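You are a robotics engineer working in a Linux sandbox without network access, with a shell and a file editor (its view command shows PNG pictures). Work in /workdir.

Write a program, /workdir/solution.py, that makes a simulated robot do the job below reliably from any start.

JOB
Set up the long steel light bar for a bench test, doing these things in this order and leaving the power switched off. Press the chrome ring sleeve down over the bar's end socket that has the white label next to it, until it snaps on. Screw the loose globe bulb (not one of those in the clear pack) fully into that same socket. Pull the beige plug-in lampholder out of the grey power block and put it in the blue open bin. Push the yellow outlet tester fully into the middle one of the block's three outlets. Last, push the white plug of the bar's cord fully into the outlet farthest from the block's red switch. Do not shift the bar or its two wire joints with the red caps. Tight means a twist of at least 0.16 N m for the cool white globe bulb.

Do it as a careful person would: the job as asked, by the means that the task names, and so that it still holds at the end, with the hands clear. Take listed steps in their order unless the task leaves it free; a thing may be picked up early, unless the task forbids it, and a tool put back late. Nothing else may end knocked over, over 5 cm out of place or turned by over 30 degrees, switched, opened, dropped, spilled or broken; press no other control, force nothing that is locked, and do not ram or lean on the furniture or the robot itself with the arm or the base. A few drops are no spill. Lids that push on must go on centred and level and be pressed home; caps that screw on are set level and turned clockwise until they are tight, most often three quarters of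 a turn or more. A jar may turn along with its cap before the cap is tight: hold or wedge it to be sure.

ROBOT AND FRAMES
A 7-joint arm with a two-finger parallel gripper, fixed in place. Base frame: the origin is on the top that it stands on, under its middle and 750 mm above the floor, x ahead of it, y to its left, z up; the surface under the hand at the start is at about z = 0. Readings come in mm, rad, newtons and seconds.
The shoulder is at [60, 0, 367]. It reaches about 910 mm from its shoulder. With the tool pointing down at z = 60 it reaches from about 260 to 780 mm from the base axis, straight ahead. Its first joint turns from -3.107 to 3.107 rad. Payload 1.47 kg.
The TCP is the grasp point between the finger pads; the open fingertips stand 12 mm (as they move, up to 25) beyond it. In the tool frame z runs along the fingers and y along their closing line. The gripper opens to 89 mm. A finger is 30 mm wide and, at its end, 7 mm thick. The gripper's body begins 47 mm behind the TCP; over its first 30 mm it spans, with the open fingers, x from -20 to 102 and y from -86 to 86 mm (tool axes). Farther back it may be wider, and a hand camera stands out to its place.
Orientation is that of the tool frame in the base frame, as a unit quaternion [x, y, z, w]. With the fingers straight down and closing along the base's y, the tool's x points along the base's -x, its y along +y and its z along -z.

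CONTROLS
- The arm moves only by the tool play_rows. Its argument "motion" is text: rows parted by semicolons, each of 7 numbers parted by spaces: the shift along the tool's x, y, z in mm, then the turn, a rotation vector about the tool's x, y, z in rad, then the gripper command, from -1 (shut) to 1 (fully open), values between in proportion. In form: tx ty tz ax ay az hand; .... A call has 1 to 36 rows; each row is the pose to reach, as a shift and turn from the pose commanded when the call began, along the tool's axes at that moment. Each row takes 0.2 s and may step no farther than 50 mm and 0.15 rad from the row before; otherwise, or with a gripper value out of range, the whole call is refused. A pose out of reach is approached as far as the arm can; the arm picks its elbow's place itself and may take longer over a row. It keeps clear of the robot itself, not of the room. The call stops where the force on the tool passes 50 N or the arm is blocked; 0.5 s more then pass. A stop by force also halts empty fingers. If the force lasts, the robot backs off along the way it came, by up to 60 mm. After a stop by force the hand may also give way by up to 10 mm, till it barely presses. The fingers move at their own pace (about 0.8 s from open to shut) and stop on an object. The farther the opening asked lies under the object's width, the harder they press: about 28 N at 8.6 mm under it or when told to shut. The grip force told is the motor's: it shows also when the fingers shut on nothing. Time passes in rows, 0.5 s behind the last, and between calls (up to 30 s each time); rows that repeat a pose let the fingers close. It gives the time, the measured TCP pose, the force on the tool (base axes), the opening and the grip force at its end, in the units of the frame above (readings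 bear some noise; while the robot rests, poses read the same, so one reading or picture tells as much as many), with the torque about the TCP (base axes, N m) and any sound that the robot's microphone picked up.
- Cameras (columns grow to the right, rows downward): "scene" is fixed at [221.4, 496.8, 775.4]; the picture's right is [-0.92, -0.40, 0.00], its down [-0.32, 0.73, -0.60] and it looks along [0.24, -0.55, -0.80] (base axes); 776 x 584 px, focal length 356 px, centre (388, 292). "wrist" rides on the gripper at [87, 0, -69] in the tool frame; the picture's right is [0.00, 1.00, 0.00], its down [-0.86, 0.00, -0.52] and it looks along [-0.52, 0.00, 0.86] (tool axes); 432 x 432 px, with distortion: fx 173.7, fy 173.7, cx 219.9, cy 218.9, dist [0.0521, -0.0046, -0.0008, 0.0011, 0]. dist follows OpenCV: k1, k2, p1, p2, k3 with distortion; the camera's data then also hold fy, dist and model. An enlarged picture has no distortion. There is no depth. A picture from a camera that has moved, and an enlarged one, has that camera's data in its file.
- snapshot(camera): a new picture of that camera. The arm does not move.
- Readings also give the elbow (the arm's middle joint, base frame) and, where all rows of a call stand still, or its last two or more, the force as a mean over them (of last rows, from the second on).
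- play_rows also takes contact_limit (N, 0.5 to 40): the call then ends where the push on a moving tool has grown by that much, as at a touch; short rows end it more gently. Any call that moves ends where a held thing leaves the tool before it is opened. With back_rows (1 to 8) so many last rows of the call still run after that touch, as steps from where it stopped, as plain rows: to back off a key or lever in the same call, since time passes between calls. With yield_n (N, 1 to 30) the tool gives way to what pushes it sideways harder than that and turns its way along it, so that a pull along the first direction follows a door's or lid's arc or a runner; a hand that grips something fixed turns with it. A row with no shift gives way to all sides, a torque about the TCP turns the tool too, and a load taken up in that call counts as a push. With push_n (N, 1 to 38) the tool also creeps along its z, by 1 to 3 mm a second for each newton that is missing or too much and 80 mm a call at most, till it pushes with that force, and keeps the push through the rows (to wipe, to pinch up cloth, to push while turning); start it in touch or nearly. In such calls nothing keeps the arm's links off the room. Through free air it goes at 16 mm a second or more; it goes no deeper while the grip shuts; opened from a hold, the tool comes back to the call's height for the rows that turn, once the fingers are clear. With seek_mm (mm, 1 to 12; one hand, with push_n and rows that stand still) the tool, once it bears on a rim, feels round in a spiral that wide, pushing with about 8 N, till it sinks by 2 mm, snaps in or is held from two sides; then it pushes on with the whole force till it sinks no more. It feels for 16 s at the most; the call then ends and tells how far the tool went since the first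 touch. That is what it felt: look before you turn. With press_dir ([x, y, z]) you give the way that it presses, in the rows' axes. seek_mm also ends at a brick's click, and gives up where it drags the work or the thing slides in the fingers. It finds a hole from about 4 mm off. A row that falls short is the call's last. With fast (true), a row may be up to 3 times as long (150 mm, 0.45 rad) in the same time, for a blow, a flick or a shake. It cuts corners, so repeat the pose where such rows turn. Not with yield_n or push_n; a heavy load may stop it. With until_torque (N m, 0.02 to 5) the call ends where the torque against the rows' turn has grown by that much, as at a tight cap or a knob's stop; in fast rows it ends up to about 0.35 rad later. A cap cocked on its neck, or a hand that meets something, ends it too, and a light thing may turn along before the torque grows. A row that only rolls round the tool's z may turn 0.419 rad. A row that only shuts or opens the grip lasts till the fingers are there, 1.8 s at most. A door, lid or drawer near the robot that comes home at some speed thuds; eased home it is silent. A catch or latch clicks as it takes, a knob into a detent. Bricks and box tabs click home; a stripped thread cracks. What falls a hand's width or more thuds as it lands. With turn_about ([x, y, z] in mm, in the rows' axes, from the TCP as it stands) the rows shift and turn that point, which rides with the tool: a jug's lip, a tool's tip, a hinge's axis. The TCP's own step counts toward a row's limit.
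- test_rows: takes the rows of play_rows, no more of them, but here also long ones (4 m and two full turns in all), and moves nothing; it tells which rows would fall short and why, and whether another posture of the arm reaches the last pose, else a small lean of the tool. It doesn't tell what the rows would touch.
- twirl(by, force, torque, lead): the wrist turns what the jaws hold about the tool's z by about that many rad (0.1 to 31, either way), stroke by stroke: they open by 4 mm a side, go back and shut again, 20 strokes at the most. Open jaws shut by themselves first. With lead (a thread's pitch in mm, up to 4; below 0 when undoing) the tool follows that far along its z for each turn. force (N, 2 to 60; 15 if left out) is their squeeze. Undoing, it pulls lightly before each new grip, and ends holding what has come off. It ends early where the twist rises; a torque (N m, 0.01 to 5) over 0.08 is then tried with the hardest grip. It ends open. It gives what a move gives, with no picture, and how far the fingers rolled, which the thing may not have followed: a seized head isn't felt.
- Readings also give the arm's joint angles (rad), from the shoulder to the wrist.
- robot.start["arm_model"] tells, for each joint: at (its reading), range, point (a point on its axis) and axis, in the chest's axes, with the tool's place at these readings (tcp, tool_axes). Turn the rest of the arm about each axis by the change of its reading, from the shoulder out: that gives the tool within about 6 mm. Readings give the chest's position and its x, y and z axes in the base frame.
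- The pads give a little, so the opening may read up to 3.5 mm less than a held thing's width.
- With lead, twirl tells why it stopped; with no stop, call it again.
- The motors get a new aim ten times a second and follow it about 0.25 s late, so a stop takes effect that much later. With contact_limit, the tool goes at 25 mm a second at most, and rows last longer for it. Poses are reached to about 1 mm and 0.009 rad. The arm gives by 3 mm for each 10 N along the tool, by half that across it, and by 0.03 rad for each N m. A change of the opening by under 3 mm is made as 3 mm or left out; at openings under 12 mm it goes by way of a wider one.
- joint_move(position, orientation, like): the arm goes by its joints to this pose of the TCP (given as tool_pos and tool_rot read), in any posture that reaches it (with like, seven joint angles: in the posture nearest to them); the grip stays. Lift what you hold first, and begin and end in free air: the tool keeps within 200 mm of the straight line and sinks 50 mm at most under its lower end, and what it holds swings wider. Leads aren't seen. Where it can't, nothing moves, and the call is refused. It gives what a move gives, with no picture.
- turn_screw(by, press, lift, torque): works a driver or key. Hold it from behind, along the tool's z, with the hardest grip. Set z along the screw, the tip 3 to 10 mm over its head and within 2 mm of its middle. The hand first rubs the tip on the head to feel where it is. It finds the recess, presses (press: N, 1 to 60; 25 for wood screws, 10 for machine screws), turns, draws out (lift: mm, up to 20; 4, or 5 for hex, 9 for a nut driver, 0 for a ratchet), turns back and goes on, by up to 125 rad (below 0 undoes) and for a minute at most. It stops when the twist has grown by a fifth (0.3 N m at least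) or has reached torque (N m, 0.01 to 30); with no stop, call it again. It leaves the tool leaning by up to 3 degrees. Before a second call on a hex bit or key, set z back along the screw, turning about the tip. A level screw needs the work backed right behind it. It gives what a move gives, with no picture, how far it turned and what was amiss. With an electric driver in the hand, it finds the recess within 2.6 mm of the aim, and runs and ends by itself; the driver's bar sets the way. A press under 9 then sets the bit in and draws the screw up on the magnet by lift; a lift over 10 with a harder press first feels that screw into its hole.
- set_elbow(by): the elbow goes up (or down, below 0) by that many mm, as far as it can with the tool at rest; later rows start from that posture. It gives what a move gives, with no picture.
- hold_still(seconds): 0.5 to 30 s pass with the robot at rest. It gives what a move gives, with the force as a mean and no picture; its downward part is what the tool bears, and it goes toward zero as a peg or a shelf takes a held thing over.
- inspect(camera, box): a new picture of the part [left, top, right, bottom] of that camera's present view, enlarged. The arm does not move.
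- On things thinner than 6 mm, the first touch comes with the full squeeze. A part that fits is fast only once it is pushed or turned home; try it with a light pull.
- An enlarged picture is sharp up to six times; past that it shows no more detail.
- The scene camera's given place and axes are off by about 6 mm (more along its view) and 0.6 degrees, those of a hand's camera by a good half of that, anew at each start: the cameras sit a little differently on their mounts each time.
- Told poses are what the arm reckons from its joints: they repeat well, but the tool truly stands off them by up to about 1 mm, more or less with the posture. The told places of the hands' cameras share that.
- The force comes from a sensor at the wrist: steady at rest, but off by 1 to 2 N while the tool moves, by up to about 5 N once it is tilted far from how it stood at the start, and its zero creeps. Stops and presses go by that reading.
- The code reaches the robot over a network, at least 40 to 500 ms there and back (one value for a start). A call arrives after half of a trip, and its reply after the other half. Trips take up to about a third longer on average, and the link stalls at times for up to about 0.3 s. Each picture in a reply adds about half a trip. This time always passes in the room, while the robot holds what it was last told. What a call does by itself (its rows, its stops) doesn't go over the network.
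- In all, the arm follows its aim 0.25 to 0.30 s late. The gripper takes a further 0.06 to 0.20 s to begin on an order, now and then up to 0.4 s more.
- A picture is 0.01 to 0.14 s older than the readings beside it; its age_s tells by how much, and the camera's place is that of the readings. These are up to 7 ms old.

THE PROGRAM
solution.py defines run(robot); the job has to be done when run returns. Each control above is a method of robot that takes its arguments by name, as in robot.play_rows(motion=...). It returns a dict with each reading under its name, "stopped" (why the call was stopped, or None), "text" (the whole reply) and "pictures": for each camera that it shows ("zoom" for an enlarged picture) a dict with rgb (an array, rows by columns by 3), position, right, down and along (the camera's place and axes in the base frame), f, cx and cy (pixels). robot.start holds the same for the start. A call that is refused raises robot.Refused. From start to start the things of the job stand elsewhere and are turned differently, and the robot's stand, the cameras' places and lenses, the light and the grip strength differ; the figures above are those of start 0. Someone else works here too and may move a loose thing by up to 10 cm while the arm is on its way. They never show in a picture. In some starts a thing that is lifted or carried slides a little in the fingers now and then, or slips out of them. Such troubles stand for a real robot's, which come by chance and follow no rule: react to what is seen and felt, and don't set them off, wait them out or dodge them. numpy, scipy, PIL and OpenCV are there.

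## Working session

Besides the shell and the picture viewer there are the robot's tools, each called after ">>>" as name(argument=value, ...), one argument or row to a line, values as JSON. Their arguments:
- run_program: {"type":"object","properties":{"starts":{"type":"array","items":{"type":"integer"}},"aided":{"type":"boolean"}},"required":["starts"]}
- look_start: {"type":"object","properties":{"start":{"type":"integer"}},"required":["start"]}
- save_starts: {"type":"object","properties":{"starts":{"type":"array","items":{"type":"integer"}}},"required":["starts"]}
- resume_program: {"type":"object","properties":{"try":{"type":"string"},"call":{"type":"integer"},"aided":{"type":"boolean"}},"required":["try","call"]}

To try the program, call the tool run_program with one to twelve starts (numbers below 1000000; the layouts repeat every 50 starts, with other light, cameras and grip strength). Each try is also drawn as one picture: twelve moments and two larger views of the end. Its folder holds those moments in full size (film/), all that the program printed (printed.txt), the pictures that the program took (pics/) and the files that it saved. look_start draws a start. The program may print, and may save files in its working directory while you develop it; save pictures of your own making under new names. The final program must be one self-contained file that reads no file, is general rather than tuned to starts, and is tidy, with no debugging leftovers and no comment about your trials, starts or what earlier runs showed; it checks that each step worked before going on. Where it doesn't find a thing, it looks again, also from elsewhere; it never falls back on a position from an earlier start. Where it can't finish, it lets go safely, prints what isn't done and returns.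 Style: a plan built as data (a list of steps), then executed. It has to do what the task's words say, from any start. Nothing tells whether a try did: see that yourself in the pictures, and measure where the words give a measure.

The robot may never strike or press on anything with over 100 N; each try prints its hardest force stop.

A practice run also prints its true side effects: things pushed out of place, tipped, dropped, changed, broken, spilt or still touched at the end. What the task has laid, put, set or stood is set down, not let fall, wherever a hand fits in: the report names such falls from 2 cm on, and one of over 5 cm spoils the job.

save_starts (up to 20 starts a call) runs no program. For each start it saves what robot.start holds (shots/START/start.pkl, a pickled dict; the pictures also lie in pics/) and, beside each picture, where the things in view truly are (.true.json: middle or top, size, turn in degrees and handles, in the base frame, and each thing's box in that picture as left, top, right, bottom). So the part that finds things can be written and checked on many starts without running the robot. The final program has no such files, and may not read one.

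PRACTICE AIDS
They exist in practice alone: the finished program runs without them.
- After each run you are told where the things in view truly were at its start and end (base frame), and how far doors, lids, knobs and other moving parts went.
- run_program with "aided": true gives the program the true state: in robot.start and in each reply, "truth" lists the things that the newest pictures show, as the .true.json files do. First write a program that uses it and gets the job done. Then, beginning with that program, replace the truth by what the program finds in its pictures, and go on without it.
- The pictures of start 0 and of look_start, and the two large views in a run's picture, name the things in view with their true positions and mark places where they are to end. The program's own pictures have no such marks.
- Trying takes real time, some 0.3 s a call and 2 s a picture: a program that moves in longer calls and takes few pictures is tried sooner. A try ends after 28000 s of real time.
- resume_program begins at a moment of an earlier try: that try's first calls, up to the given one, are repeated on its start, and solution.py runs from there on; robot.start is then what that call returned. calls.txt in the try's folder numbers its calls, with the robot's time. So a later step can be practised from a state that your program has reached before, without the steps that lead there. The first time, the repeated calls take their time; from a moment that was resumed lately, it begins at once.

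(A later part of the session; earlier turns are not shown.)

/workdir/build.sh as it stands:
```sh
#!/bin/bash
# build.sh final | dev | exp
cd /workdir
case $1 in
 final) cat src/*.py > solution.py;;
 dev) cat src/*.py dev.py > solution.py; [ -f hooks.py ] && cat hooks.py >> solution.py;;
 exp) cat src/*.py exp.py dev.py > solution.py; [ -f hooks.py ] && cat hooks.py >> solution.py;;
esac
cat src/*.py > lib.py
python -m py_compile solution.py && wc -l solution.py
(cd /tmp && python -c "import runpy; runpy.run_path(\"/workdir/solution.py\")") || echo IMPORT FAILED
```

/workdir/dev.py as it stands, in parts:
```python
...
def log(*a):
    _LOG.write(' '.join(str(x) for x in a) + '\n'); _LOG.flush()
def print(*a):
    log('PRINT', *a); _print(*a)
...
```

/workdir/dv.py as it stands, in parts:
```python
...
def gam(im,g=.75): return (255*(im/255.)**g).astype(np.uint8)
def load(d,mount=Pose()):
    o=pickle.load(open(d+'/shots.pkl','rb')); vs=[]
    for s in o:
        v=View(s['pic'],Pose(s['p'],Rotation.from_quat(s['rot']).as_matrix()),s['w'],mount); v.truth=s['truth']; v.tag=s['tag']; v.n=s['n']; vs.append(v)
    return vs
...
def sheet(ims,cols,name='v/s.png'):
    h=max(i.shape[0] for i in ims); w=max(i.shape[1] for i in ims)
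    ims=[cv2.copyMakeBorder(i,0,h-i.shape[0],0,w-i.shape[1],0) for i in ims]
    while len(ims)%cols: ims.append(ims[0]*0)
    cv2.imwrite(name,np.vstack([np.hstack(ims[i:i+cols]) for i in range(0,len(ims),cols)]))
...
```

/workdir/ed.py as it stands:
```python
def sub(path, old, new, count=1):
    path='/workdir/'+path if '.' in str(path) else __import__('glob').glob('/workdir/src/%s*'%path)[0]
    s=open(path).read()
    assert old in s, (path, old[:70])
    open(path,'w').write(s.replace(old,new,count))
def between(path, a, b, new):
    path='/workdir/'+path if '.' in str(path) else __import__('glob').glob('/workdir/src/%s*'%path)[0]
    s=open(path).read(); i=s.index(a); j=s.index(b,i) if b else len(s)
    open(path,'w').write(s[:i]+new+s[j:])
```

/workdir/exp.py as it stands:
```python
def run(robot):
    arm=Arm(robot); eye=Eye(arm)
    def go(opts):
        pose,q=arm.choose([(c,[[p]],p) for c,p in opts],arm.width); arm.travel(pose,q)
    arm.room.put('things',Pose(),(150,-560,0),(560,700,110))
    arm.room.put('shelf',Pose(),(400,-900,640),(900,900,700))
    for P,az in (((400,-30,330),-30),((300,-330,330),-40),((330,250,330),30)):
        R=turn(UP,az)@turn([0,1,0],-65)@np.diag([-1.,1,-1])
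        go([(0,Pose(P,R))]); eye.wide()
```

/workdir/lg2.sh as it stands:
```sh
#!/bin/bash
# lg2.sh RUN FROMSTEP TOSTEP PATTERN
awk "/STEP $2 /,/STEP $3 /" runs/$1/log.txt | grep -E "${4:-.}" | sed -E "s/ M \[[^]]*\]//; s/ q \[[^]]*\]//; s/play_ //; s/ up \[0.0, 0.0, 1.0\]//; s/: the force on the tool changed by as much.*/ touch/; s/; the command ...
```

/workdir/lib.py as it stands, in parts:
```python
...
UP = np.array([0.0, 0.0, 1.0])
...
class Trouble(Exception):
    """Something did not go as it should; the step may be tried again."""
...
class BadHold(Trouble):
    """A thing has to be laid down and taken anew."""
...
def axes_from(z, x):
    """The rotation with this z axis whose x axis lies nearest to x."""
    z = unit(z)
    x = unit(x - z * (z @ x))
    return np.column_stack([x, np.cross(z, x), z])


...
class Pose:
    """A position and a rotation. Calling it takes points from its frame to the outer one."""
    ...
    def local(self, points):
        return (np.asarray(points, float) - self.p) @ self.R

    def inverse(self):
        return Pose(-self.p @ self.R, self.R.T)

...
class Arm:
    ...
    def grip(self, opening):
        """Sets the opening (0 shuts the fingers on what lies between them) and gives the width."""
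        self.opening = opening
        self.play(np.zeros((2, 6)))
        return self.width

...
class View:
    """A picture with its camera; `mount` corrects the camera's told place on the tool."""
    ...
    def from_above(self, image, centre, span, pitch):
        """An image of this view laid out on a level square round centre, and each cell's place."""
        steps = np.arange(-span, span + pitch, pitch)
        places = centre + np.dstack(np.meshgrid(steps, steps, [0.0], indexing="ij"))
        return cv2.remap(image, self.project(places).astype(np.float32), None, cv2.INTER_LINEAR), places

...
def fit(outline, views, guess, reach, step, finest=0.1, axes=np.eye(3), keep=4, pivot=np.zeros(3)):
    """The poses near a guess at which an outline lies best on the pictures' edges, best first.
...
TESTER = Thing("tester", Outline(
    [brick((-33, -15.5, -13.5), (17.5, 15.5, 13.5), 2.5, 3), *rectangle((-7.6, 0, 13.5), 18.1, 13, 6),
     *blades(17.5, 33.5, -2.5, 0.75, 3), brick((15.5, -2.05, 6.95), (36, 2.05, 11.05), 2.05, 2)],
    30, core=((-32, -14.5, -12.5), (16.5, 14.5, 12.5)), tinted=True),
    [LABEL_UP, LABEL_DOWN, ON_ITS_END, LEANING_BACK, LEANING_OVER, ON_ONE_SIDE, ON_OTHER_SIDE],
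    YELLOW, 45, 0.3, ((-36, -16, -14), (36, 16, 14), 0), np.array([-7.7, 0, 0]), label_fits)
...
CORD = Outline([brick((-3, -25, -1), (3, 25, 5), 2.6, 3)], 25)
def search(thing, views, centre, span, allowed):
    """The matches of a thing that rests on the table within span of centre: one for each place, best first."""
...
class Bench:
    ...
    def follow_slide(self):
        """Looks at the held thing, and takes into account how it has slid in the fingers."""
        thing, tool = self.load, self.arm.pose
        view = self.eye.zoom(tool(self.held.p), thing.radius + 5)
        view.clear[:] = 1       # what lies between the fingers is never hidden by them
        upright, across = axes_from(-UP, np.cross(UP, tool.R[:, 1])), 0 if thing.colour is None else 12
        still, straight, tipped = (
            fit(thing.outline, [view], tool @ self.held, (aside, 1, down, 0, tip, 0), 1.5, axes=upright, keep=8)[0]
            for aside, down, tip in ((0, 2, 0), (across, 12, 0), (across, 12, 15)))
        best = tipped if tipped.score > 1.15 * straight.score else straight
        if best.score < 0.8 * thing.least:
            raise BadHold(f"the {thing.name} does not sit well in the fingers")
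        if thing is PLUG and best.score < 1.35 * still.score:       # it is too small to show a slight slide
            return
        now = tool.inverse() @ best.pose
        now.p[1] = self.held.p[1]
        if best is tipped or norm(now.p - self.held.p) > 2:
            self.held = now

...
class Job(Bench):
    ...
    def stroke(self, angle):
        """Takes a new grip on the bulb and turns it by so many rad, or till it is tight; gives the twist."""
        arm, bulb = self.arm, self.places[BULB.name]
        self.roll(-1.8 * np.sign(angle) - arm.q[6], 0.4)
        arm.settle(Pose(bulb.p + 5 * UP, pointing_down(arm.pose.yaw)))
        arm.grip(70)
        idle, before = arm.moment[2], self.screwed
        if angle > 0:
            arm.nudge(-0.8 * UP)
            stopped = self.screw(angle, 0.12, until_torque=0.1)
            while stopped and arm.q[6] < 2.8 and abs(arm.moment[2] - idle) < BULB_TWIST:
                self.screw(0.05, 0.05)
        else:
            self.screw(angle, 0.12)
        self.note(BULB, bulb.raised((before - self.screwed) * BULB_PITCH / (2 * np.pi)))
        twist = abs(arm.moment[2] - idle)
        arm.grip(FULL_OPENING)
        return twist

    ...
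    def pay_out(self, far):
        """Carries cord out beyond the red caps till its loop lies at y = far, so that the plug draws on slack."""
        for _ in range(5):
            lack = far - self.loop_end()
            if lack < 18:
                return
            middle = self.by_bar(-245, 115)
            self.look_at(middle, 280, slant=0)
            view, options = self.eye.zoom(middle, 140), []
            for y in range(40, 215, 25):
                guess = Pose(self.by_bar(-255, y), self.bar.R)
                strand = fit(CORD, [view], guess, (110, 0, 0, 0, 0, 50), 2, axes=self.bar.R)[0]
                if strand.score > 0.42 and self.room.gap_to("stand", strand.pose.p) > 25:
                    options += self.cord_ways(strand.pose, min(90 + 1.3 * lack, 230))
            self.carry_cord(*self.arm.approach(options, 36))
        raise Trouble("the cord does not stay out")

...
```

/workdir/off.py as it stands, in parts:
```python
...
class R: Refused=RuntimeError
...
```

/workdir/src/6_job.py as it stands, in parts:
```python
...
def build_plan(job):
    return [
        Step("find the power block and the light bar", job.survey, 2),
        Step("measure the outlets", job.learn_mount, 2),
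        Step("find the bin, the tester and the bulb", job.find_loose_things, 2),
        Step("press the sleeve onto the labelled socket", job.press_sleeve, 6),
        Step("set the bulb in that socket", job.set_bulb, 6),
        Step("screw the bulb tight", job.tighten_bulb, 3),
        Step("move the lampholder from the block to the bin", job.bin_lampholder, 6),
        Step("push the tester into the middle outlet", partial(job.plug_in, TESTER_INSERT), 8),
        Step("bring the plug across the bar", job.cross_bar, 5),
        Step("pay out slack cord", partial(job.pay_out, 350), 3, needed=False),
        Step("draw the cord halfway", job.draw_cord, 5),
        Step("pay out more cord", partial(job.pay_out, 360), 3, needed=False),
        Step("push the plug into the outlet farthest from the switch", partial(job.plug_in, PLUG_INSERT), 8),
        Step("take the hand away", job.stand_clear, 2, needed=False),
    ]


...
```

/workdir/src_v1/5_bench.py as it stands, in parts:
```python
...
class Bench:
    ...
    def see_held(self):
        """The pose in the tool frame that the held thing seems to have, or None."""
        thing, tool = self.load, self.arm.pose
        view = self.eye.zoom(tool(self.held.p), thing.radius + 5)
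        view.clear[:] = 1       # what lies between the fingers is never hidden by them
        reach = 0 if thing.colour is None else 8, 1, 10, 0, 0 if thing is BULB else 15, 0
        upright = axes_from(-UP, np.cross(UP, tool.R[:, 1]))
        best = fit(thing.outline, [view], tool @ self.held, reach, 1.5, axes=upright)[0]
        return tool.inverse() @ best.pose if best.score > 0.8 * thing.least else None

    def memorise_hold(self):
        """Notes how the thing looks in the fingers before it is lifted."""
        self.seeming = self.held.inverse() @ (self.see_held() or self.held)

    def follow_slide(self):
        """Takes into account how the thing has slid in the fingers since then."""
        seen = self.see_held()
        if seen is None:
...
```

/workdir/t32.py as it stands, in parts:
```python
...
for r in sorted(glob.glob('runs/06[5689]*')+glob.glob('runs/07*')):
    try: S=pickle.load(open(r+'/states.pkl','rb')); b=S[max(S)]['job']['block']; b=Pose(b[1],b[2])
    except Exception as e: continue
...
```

View /workdir/v/s.png

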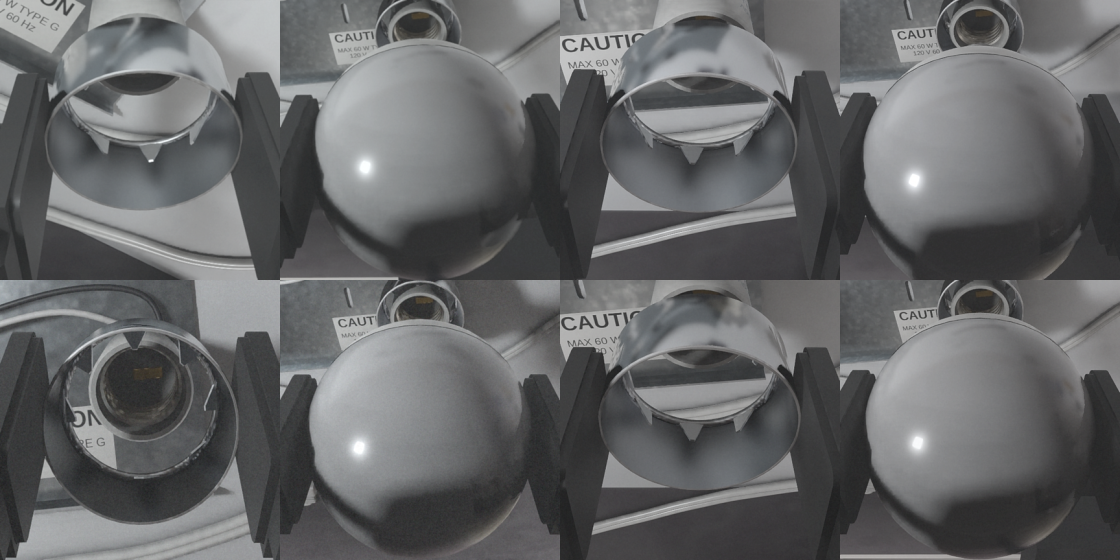

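```bash
cd /workdir; cat > e1.py <<'E'
from ed import *
between(5,'        upright, across = axes_from(-UP, np.cross(UP, tool.R[:, 1]))','        now = tool.inverse() @ best.pose','''        upright = axes_from(-UP, np.cross(UP, tool.R[:, 1]))
        across, tilt = (0, 0) if thing.colour is None else (12, 15)     # a round outline tells neither
        still, straight, tipped = (
            fit(thing.outline, [view], tool @ self.held, (aside, 1, down, 0, tip, 0), 1.5, axes=upright, keep=8)[0]
            for aside, down, tip in ((0, 2, 0), (across, 12, 0), (across, 12, tilt)))
        best = tipped if tipped.score > 1.15 * straight.score else straight
        if best.score < 0.8 * thing.least:
            raise BadHold(f"the {thing.name} does not sit well in the fingers")
        if thing is not TESTER and best.score < 1.35 * still.score:     # only its outline shows a slight slide
            return
''')
sub(6,'''        arm.grip(70)
        idle, before''','''        if arm.grip(70) < 73:
            raise Trouble("the bulb is not in the socket")
        idle, before''')
E
python e1.py; ./build.sh dev; for s in 4 57 59 75 18 80; do echo "== $s"; awk '/^STEP/{st=$2} /CAPS/{s=$0; sub(/ +CAPS /,"",s); if (s!=p) print st": "s; p=s}' runs/075_start$s/log.txt | sed 's/black/b/; s/white/w/; s/vanit/v/' | tr '\n' ';' | cut -c1-600; echo; done
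```

```text
2015 solution.py
== 4
8: b [1, 1] w [0, 0];9: b [4, 4] w [4, 4];9: b [4, 5] w [4, 4];10: v [1, 0];11: b [4, 5] w [4, 4];11: b [4, 4] w [5, 7];12: b [-3, -13] w [0, -4];

== 57
8: b [1, 1] w [0, 0];9: b [1, 0] v [1, 1] w [3, 0];9: b [1, 0] w [3, 0];9: b [1, 0] v [1, 1] w [3, 0];9: b [1, 0] w [3, 0];10: v [1, 1];11: b [1, 0] v [1, 1] w [3, 0];11: b [1, 0] w [3, 0];11: b [1, 0] w [3, 3];11: b [1, 0] w [5, 8];11: b [2, 1] w [6, 9];12: b [-2, -11] w [3, -3];

== 59
8: b [1, 1] w [0, 0];9: b [3, 6] w [3, 6];9: b [3, 6] w [3, 7];10: v [0, 3];11: b [2, 2] w [3, 7];11: b [2, 2] w [4, 10];11: b [2, 2] w [4, 11];12: b [-3, -13] w [-2, -2];

== 75
8: b [1, 1] w [0, 0];9: b [1, 1] w [2, 1];10: v [0, 1];11: b [1, 1] w [2, 1];11: b [1, 0] w [4, 8];11: b [2, 0] w [4, 11];12: b [2, -1] w [4, 11];

== 18
8: b [1, 1] w [0, 0];9: b [3, 3] w [3, 3];9: b [3, 3] w [3, 5];10: v [0, 1];11: b [1, -3] w [3, 4];11: b [1, -2] w [4, 7];11: b [1, -2] w [4, 9];12: b [0, -9] w [0, 4];

== 80
8: b [1, 1] w [0, 0];9: b [0, 0] w [2, 0];10: v [0, 2];11: b [1, -2] w [2, 2];11: b [1, -2] w [3, 5];11: b [1, -2] w [4, 8];12: b [0, -7] w [1, 5];
```

```bash
cd /workdir; cat > t36.py <<'E'
import pickle,glob,cv2,numpy as np,lib,re,sys
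from dv import *
ims=[]
for r in sys.argv[1:]:
    o=pickle.load(open('runs/'+r+'/shots.pkl','rb'))
    L=[s for s in o if 'loop_end' in s['tag']]
    for s in [L[0],L[-1],o[-1]]:
        v=View(s['pic'],Pose(s['p'],Rotation.from_quat(s['rot']).as_matrix()),s['w'],Pose(*s['mount']))
        S=pickle.load(open('runs/'+r+'/states.pkl','rb')); b=S[max(S)]['job']['bar']; bar=Pose(b[1],b[2])
        c=bar([-130,230,3-41.5])
        im,_=v.from_above(np.ascontiguousarray(gam(s['pic']['rgb'])[...,::-1]),c,190,1.0)
        im=np.ascontiguousarray(im[::-1,::-1]); cv2.putText(im,r,(3,14),0,.5,(0,255,255)); ims.append(im)
sheet(ims,3)
E
python t36.py 075_start59 075_start75 075_start4
```

```text
(no output)
```

View /workdir/v/s.png

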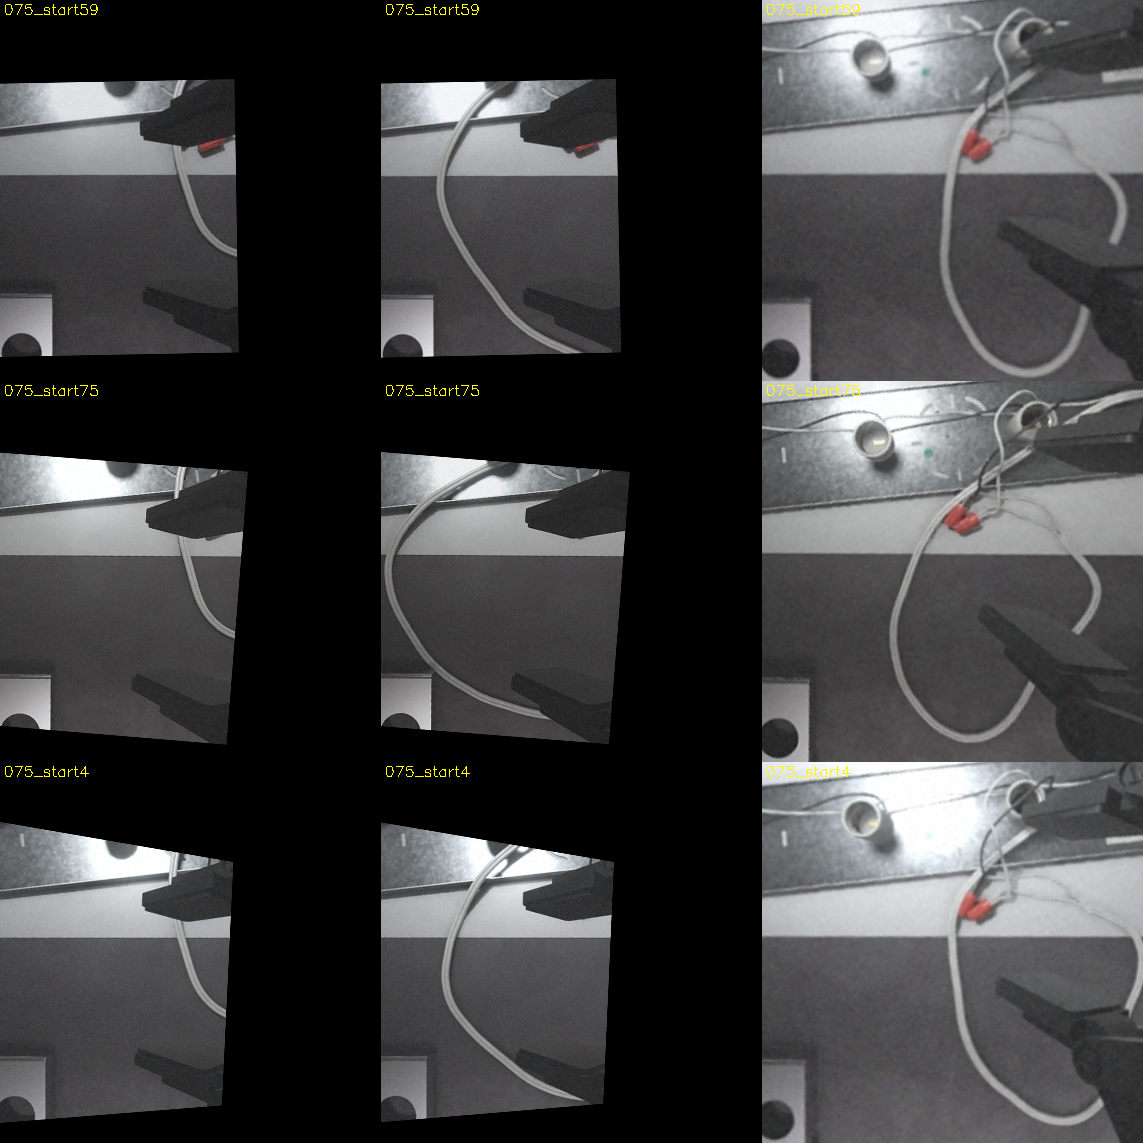

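```bash
cd /workdir; cat > t37.py <<'E'
from off import *
import re,sys
for r in sorted(sum([glob.glob('runs/'+a+'*') for a in sys.argv[1:]],[])):
    L=open(r+'/log.txt').read()
    if 'STEP 13' not in L: continue
    S=pickle.load(open(r+'/states.pkl','rb')); b=S[max(S)]['job']['bar']; bar=Pose(b[1],b[2])
    out=[]
    for a,z in ('STEP 9','STEP 10'),('STEP 11','STEP 12'):
        seg=L.split(a)[1].split(z)[0].split('\n'); ends=[]
        for i,l in enumerate(seg):
            if 'loop_end>zoom' in l:
                m=[x for x in seg[i+1:i+3] if 'SEE CORD' in x]
                if m: ends.append(int(bar.local(np.array(re.search(r'\[(.*?)\]',m[0]).group(1).split(),float))[1]))
        out.append(ends)
    caps=[re.sub(r'vanit \[.*?\] ?','',c) for c in re.findall(r'CAPS (.*white.*)',L)]
    pre=[re.sub(r'vanit \[.*?\] ?','',c) for c in re.findall(r'CAPS (.*white.*)',L.split('STEP 12')[0])]
    print(r[5:],(S[max(S)]['job']['block'][1][:2]-[240,-245]).round(-1).astype(int),out,pre[-1],'->',caps[-1])
E
python t37.py 068 074 075; W=140 ./lg2.sh 075_start59 11 13 "carry_cord|travel|line_up>line" | grep -v look_at | head -32
```

```text
068_start13 [0 0] [[228, 322, 358], [254, 313, 378]] white [4, 9] -> black [1, -2] white [4, 9]
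068_start16 [-50   0] [[228, 331, 360], [262, 321, 366]] black [3, 5] white [5, 12] -> black [0, -3] white [2, 8]
068_start2 [  0 400] [[235, 306, 351], [233, 322, 374]] black [3, 4] white [5, 13] -> black [2, 0] white [3, 11]
068_start3 [0 0] [[224, 321, 361], [253, 327, 382]] black [0, 0] white [3, 10] -> black [1, -2] white [3, 9]
068_start9 [-50  50] [[229, 332], [229, 307, 359]] black [3, 1] white [5, 11] -> black [-2, -13] white [-1, 0]
074_start17 [  0 400] [[229, 316, 366], [247, 290, 363]] black [2, 2] white [3, 12] -> black [1, -3] white [1, 10]
074_start19 [0 0] [[229, 319, 357], [251, 331, 379]] black [4, 5] white [6, 15] -> black [2, 0] white [3, 13]
074_start21 [0 0] [[230, 320, 358], [254, 325, 379]] black [1, 1] white [0, 0] -> black [2, -2] white [3, 11]
074_start24 [-50  50] [[226, 332], [232, 302, 351]] black [1, -1] white [4, 7] -> black [-3, -15] white [-1, -4]
074_start31 [  0 -50] [[228, 294, 345], [260, 310, 344]] black [1, 0] white [4, 6] -> black [-4, -21] white [-2, -10]
074_start33 [0 0] [[229, 324, 360], [263, 316, 368]] black [0, 0] white [4, 8] -> black [0, -8] white [0, 3]
075_start18 [ 0 50] [[227, 332], [223, 303, 374]] black [1, -2] white [4, 9] -> black [0, -9] white [0, 4]
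075_start4 [  0 400] [[231, 320, 368], [261, 358]] black [4, 4] white [5, 7] -> black [-3, -13] white [0, -4]
075_start57 [  0 -50] [[229, 293, 343], [260, 295, 326, 373]] black [2, 1] white [6, 9] -> black [-2, -11] white [3, -3]
075_start59 [-50  50] [[229, 333], [229, 306, 356]] black [2, 2] white [4, 11] -> black [-3, -13] white [-2, -2]
075_start75 [0 0] [[226, 324, 365], [259, 341, 408]] black [2, 0] white [4, 11] -> black [2, -1] white [4, 11]
075_start80 [ 0 50] [[227, 336], [228, 311, 371]] black [1, -2] white [4, 8] -> black [0, -7] white [1, 5]
#373 joint pay_out>approach>travel t606 [-45. 314.5 104.7] F [-0.1 0.3 1. ] w 60.1 
#374 pay_out>carry_cord>grip t608 [-45.3 314.2 105.1] F [-0.2 0.2 0.6] w 36.0 
#375 pay_out>carry_cord>line t609 [-45.1 314.3 39.8] F [-0.1 0.1 0.4] w 36.0 
#376 pay_out>carry_cord>line t612 [-44.8 314.7 24.6] F [0. 0.5 0.7] w 36.0 ["stopped in row 10 touch
#377 pay_out>carry_cord>nudge t613 [-44.9 314.8 25.6] F [0.1 0.4 0.7] w 36.0 
#378 pay_out>carry_cord>grip t614 [-44.9 314.6 25.5] F [0.3 0.4 0.7] w 4.7 
#379 pay_out>carry_cord>line t616 [-45. 314. 45.8] F [ 0.2 -0.3 0.5] w 4.7 
#380 pay_out>carry_cord>line t618 [-37.2 415.6 57.2] F [0.5 0.1 0.5] w 4.7 
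#381 pay_out>carry_cord>line t620 [ 0. 520. 56.7] F [0.3 0. 0.6] w 4.7 
#382 pay_out>carry_cord>line t621 [ -0.1 520.1 33.4] F [0.1 0.2 0.8] w 4.7 
#383 pay_out>carry_cord>grip t623 [ -0.1 520.1 33.4] F [0.1 0.4 0.8] w 35.6 
#384 pay_out>carry_cord>line t625 [ -0.5 519.4 133.1] F [ 0.1 -0.2 0.4] w 35.6 
#391 joint pay_out>approach>travel t634 [-67.9 376.4 151.3] F [0. 0.3 1. ] w 59.5 
#392 joint pay_out>approach>travel t636 [-105.3 408.6 105. ] F [0. 0.4 0.4] w 59.5 
#393 pay_out>carry_cord>grip t637 [-105.3 408.5 104.8] F [-0.2 0.2 0.6] w 35.6 
#394 pay_out>carry_cord>line t639 [-105.2 408.1 39.7] F [0.2 0.2 0.5] w 35.6 
#395 pay_out>carry_cord>line t642 [-105.3 408.3 24.7] F [-0.2 0.2 1. ] w 35.6 ["stopped in row 10 touch
#396 pay_out>carry_cord>nudge t643 [-105. 408.1 25.5] F [-0.1 0.3 0.6] w 35.6 
#397 pay_out>carry_cord>grip t644 [-105. 408.1 25.5] F [0. 0.3 0.7] w 4.7 
#398 pay_out>carry_cord>line t646 [-104.4 407.7 45.3] F [-0.3 0.3 0.3] w 4.7 
#399 pay_out>carry_cord>line t647 [-90.9 459.3 57.3] F [-0.2 0.1 0.5] w 4.7 
#400 pay_out>carry_cord>line t649 [-21.1 517.5 56.7] F [0. 0.2 0.4] w 4.7 
#401 pay_out>carry_cord>line t650 [-21.7 517.7 32.8] F [-0.2 0.6 0.5] w 4.7 
#402 pay_out>carry_cord>grip t652 [-21.5 517.4 32.6] F [0.1 0.2 0.7] w 35.6 
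#403 pay_out>carry_cord>line t654 [-21. 517.1 132.5] F [ 0.1 -0.1 0.7] w 35.6 
#412 joint plug_in>make_ready>take_up>pick>approach>travel t666 [413.6 134.3 133.8] F [0.2 0.3 0.5] w 59.5 
#413 joint plug_in>make_ready>take_up>pick>approach>travel t667 [413.5 124.8 148.4] F [0.1 0.2 0.4] w 59.5 
#414 joint plug_in>make_ready>take_up>pick>approach>travel t669 [415.3 114.7 155.8] F [0.3 0.2 0.4] w 59.5 
#415 joint plug_in>make_ready>take_up>pick>approach>travel t670 [416.3 106. 155.1] F [0.1 0.2 0.3] w 59.5 
#416 joint plug_in>make_ready>take_up>pick>approach>travel t671 [417.6 96.3 147.5] F [0.2 0.1 0.5] w 59.5 
#417 joint plug_in>make_ready>take_up>pick>approach>travel t672 [418.6 87.6 116.1] F [0.2 0.1 0.6] w 59.5 
#425 joint plug_in>carry>approach>travel t682 [404.7 116.4 86. ] F [0.3 0.1 0.1] w 23.2 
```

```bash
cd /workdir; sed -i 's/partial(job.pay_out, 360)/partial(job.pay_out, 385)/' src/6_job.py; ./build.sh dev
```

```text
2015 solution.py
```

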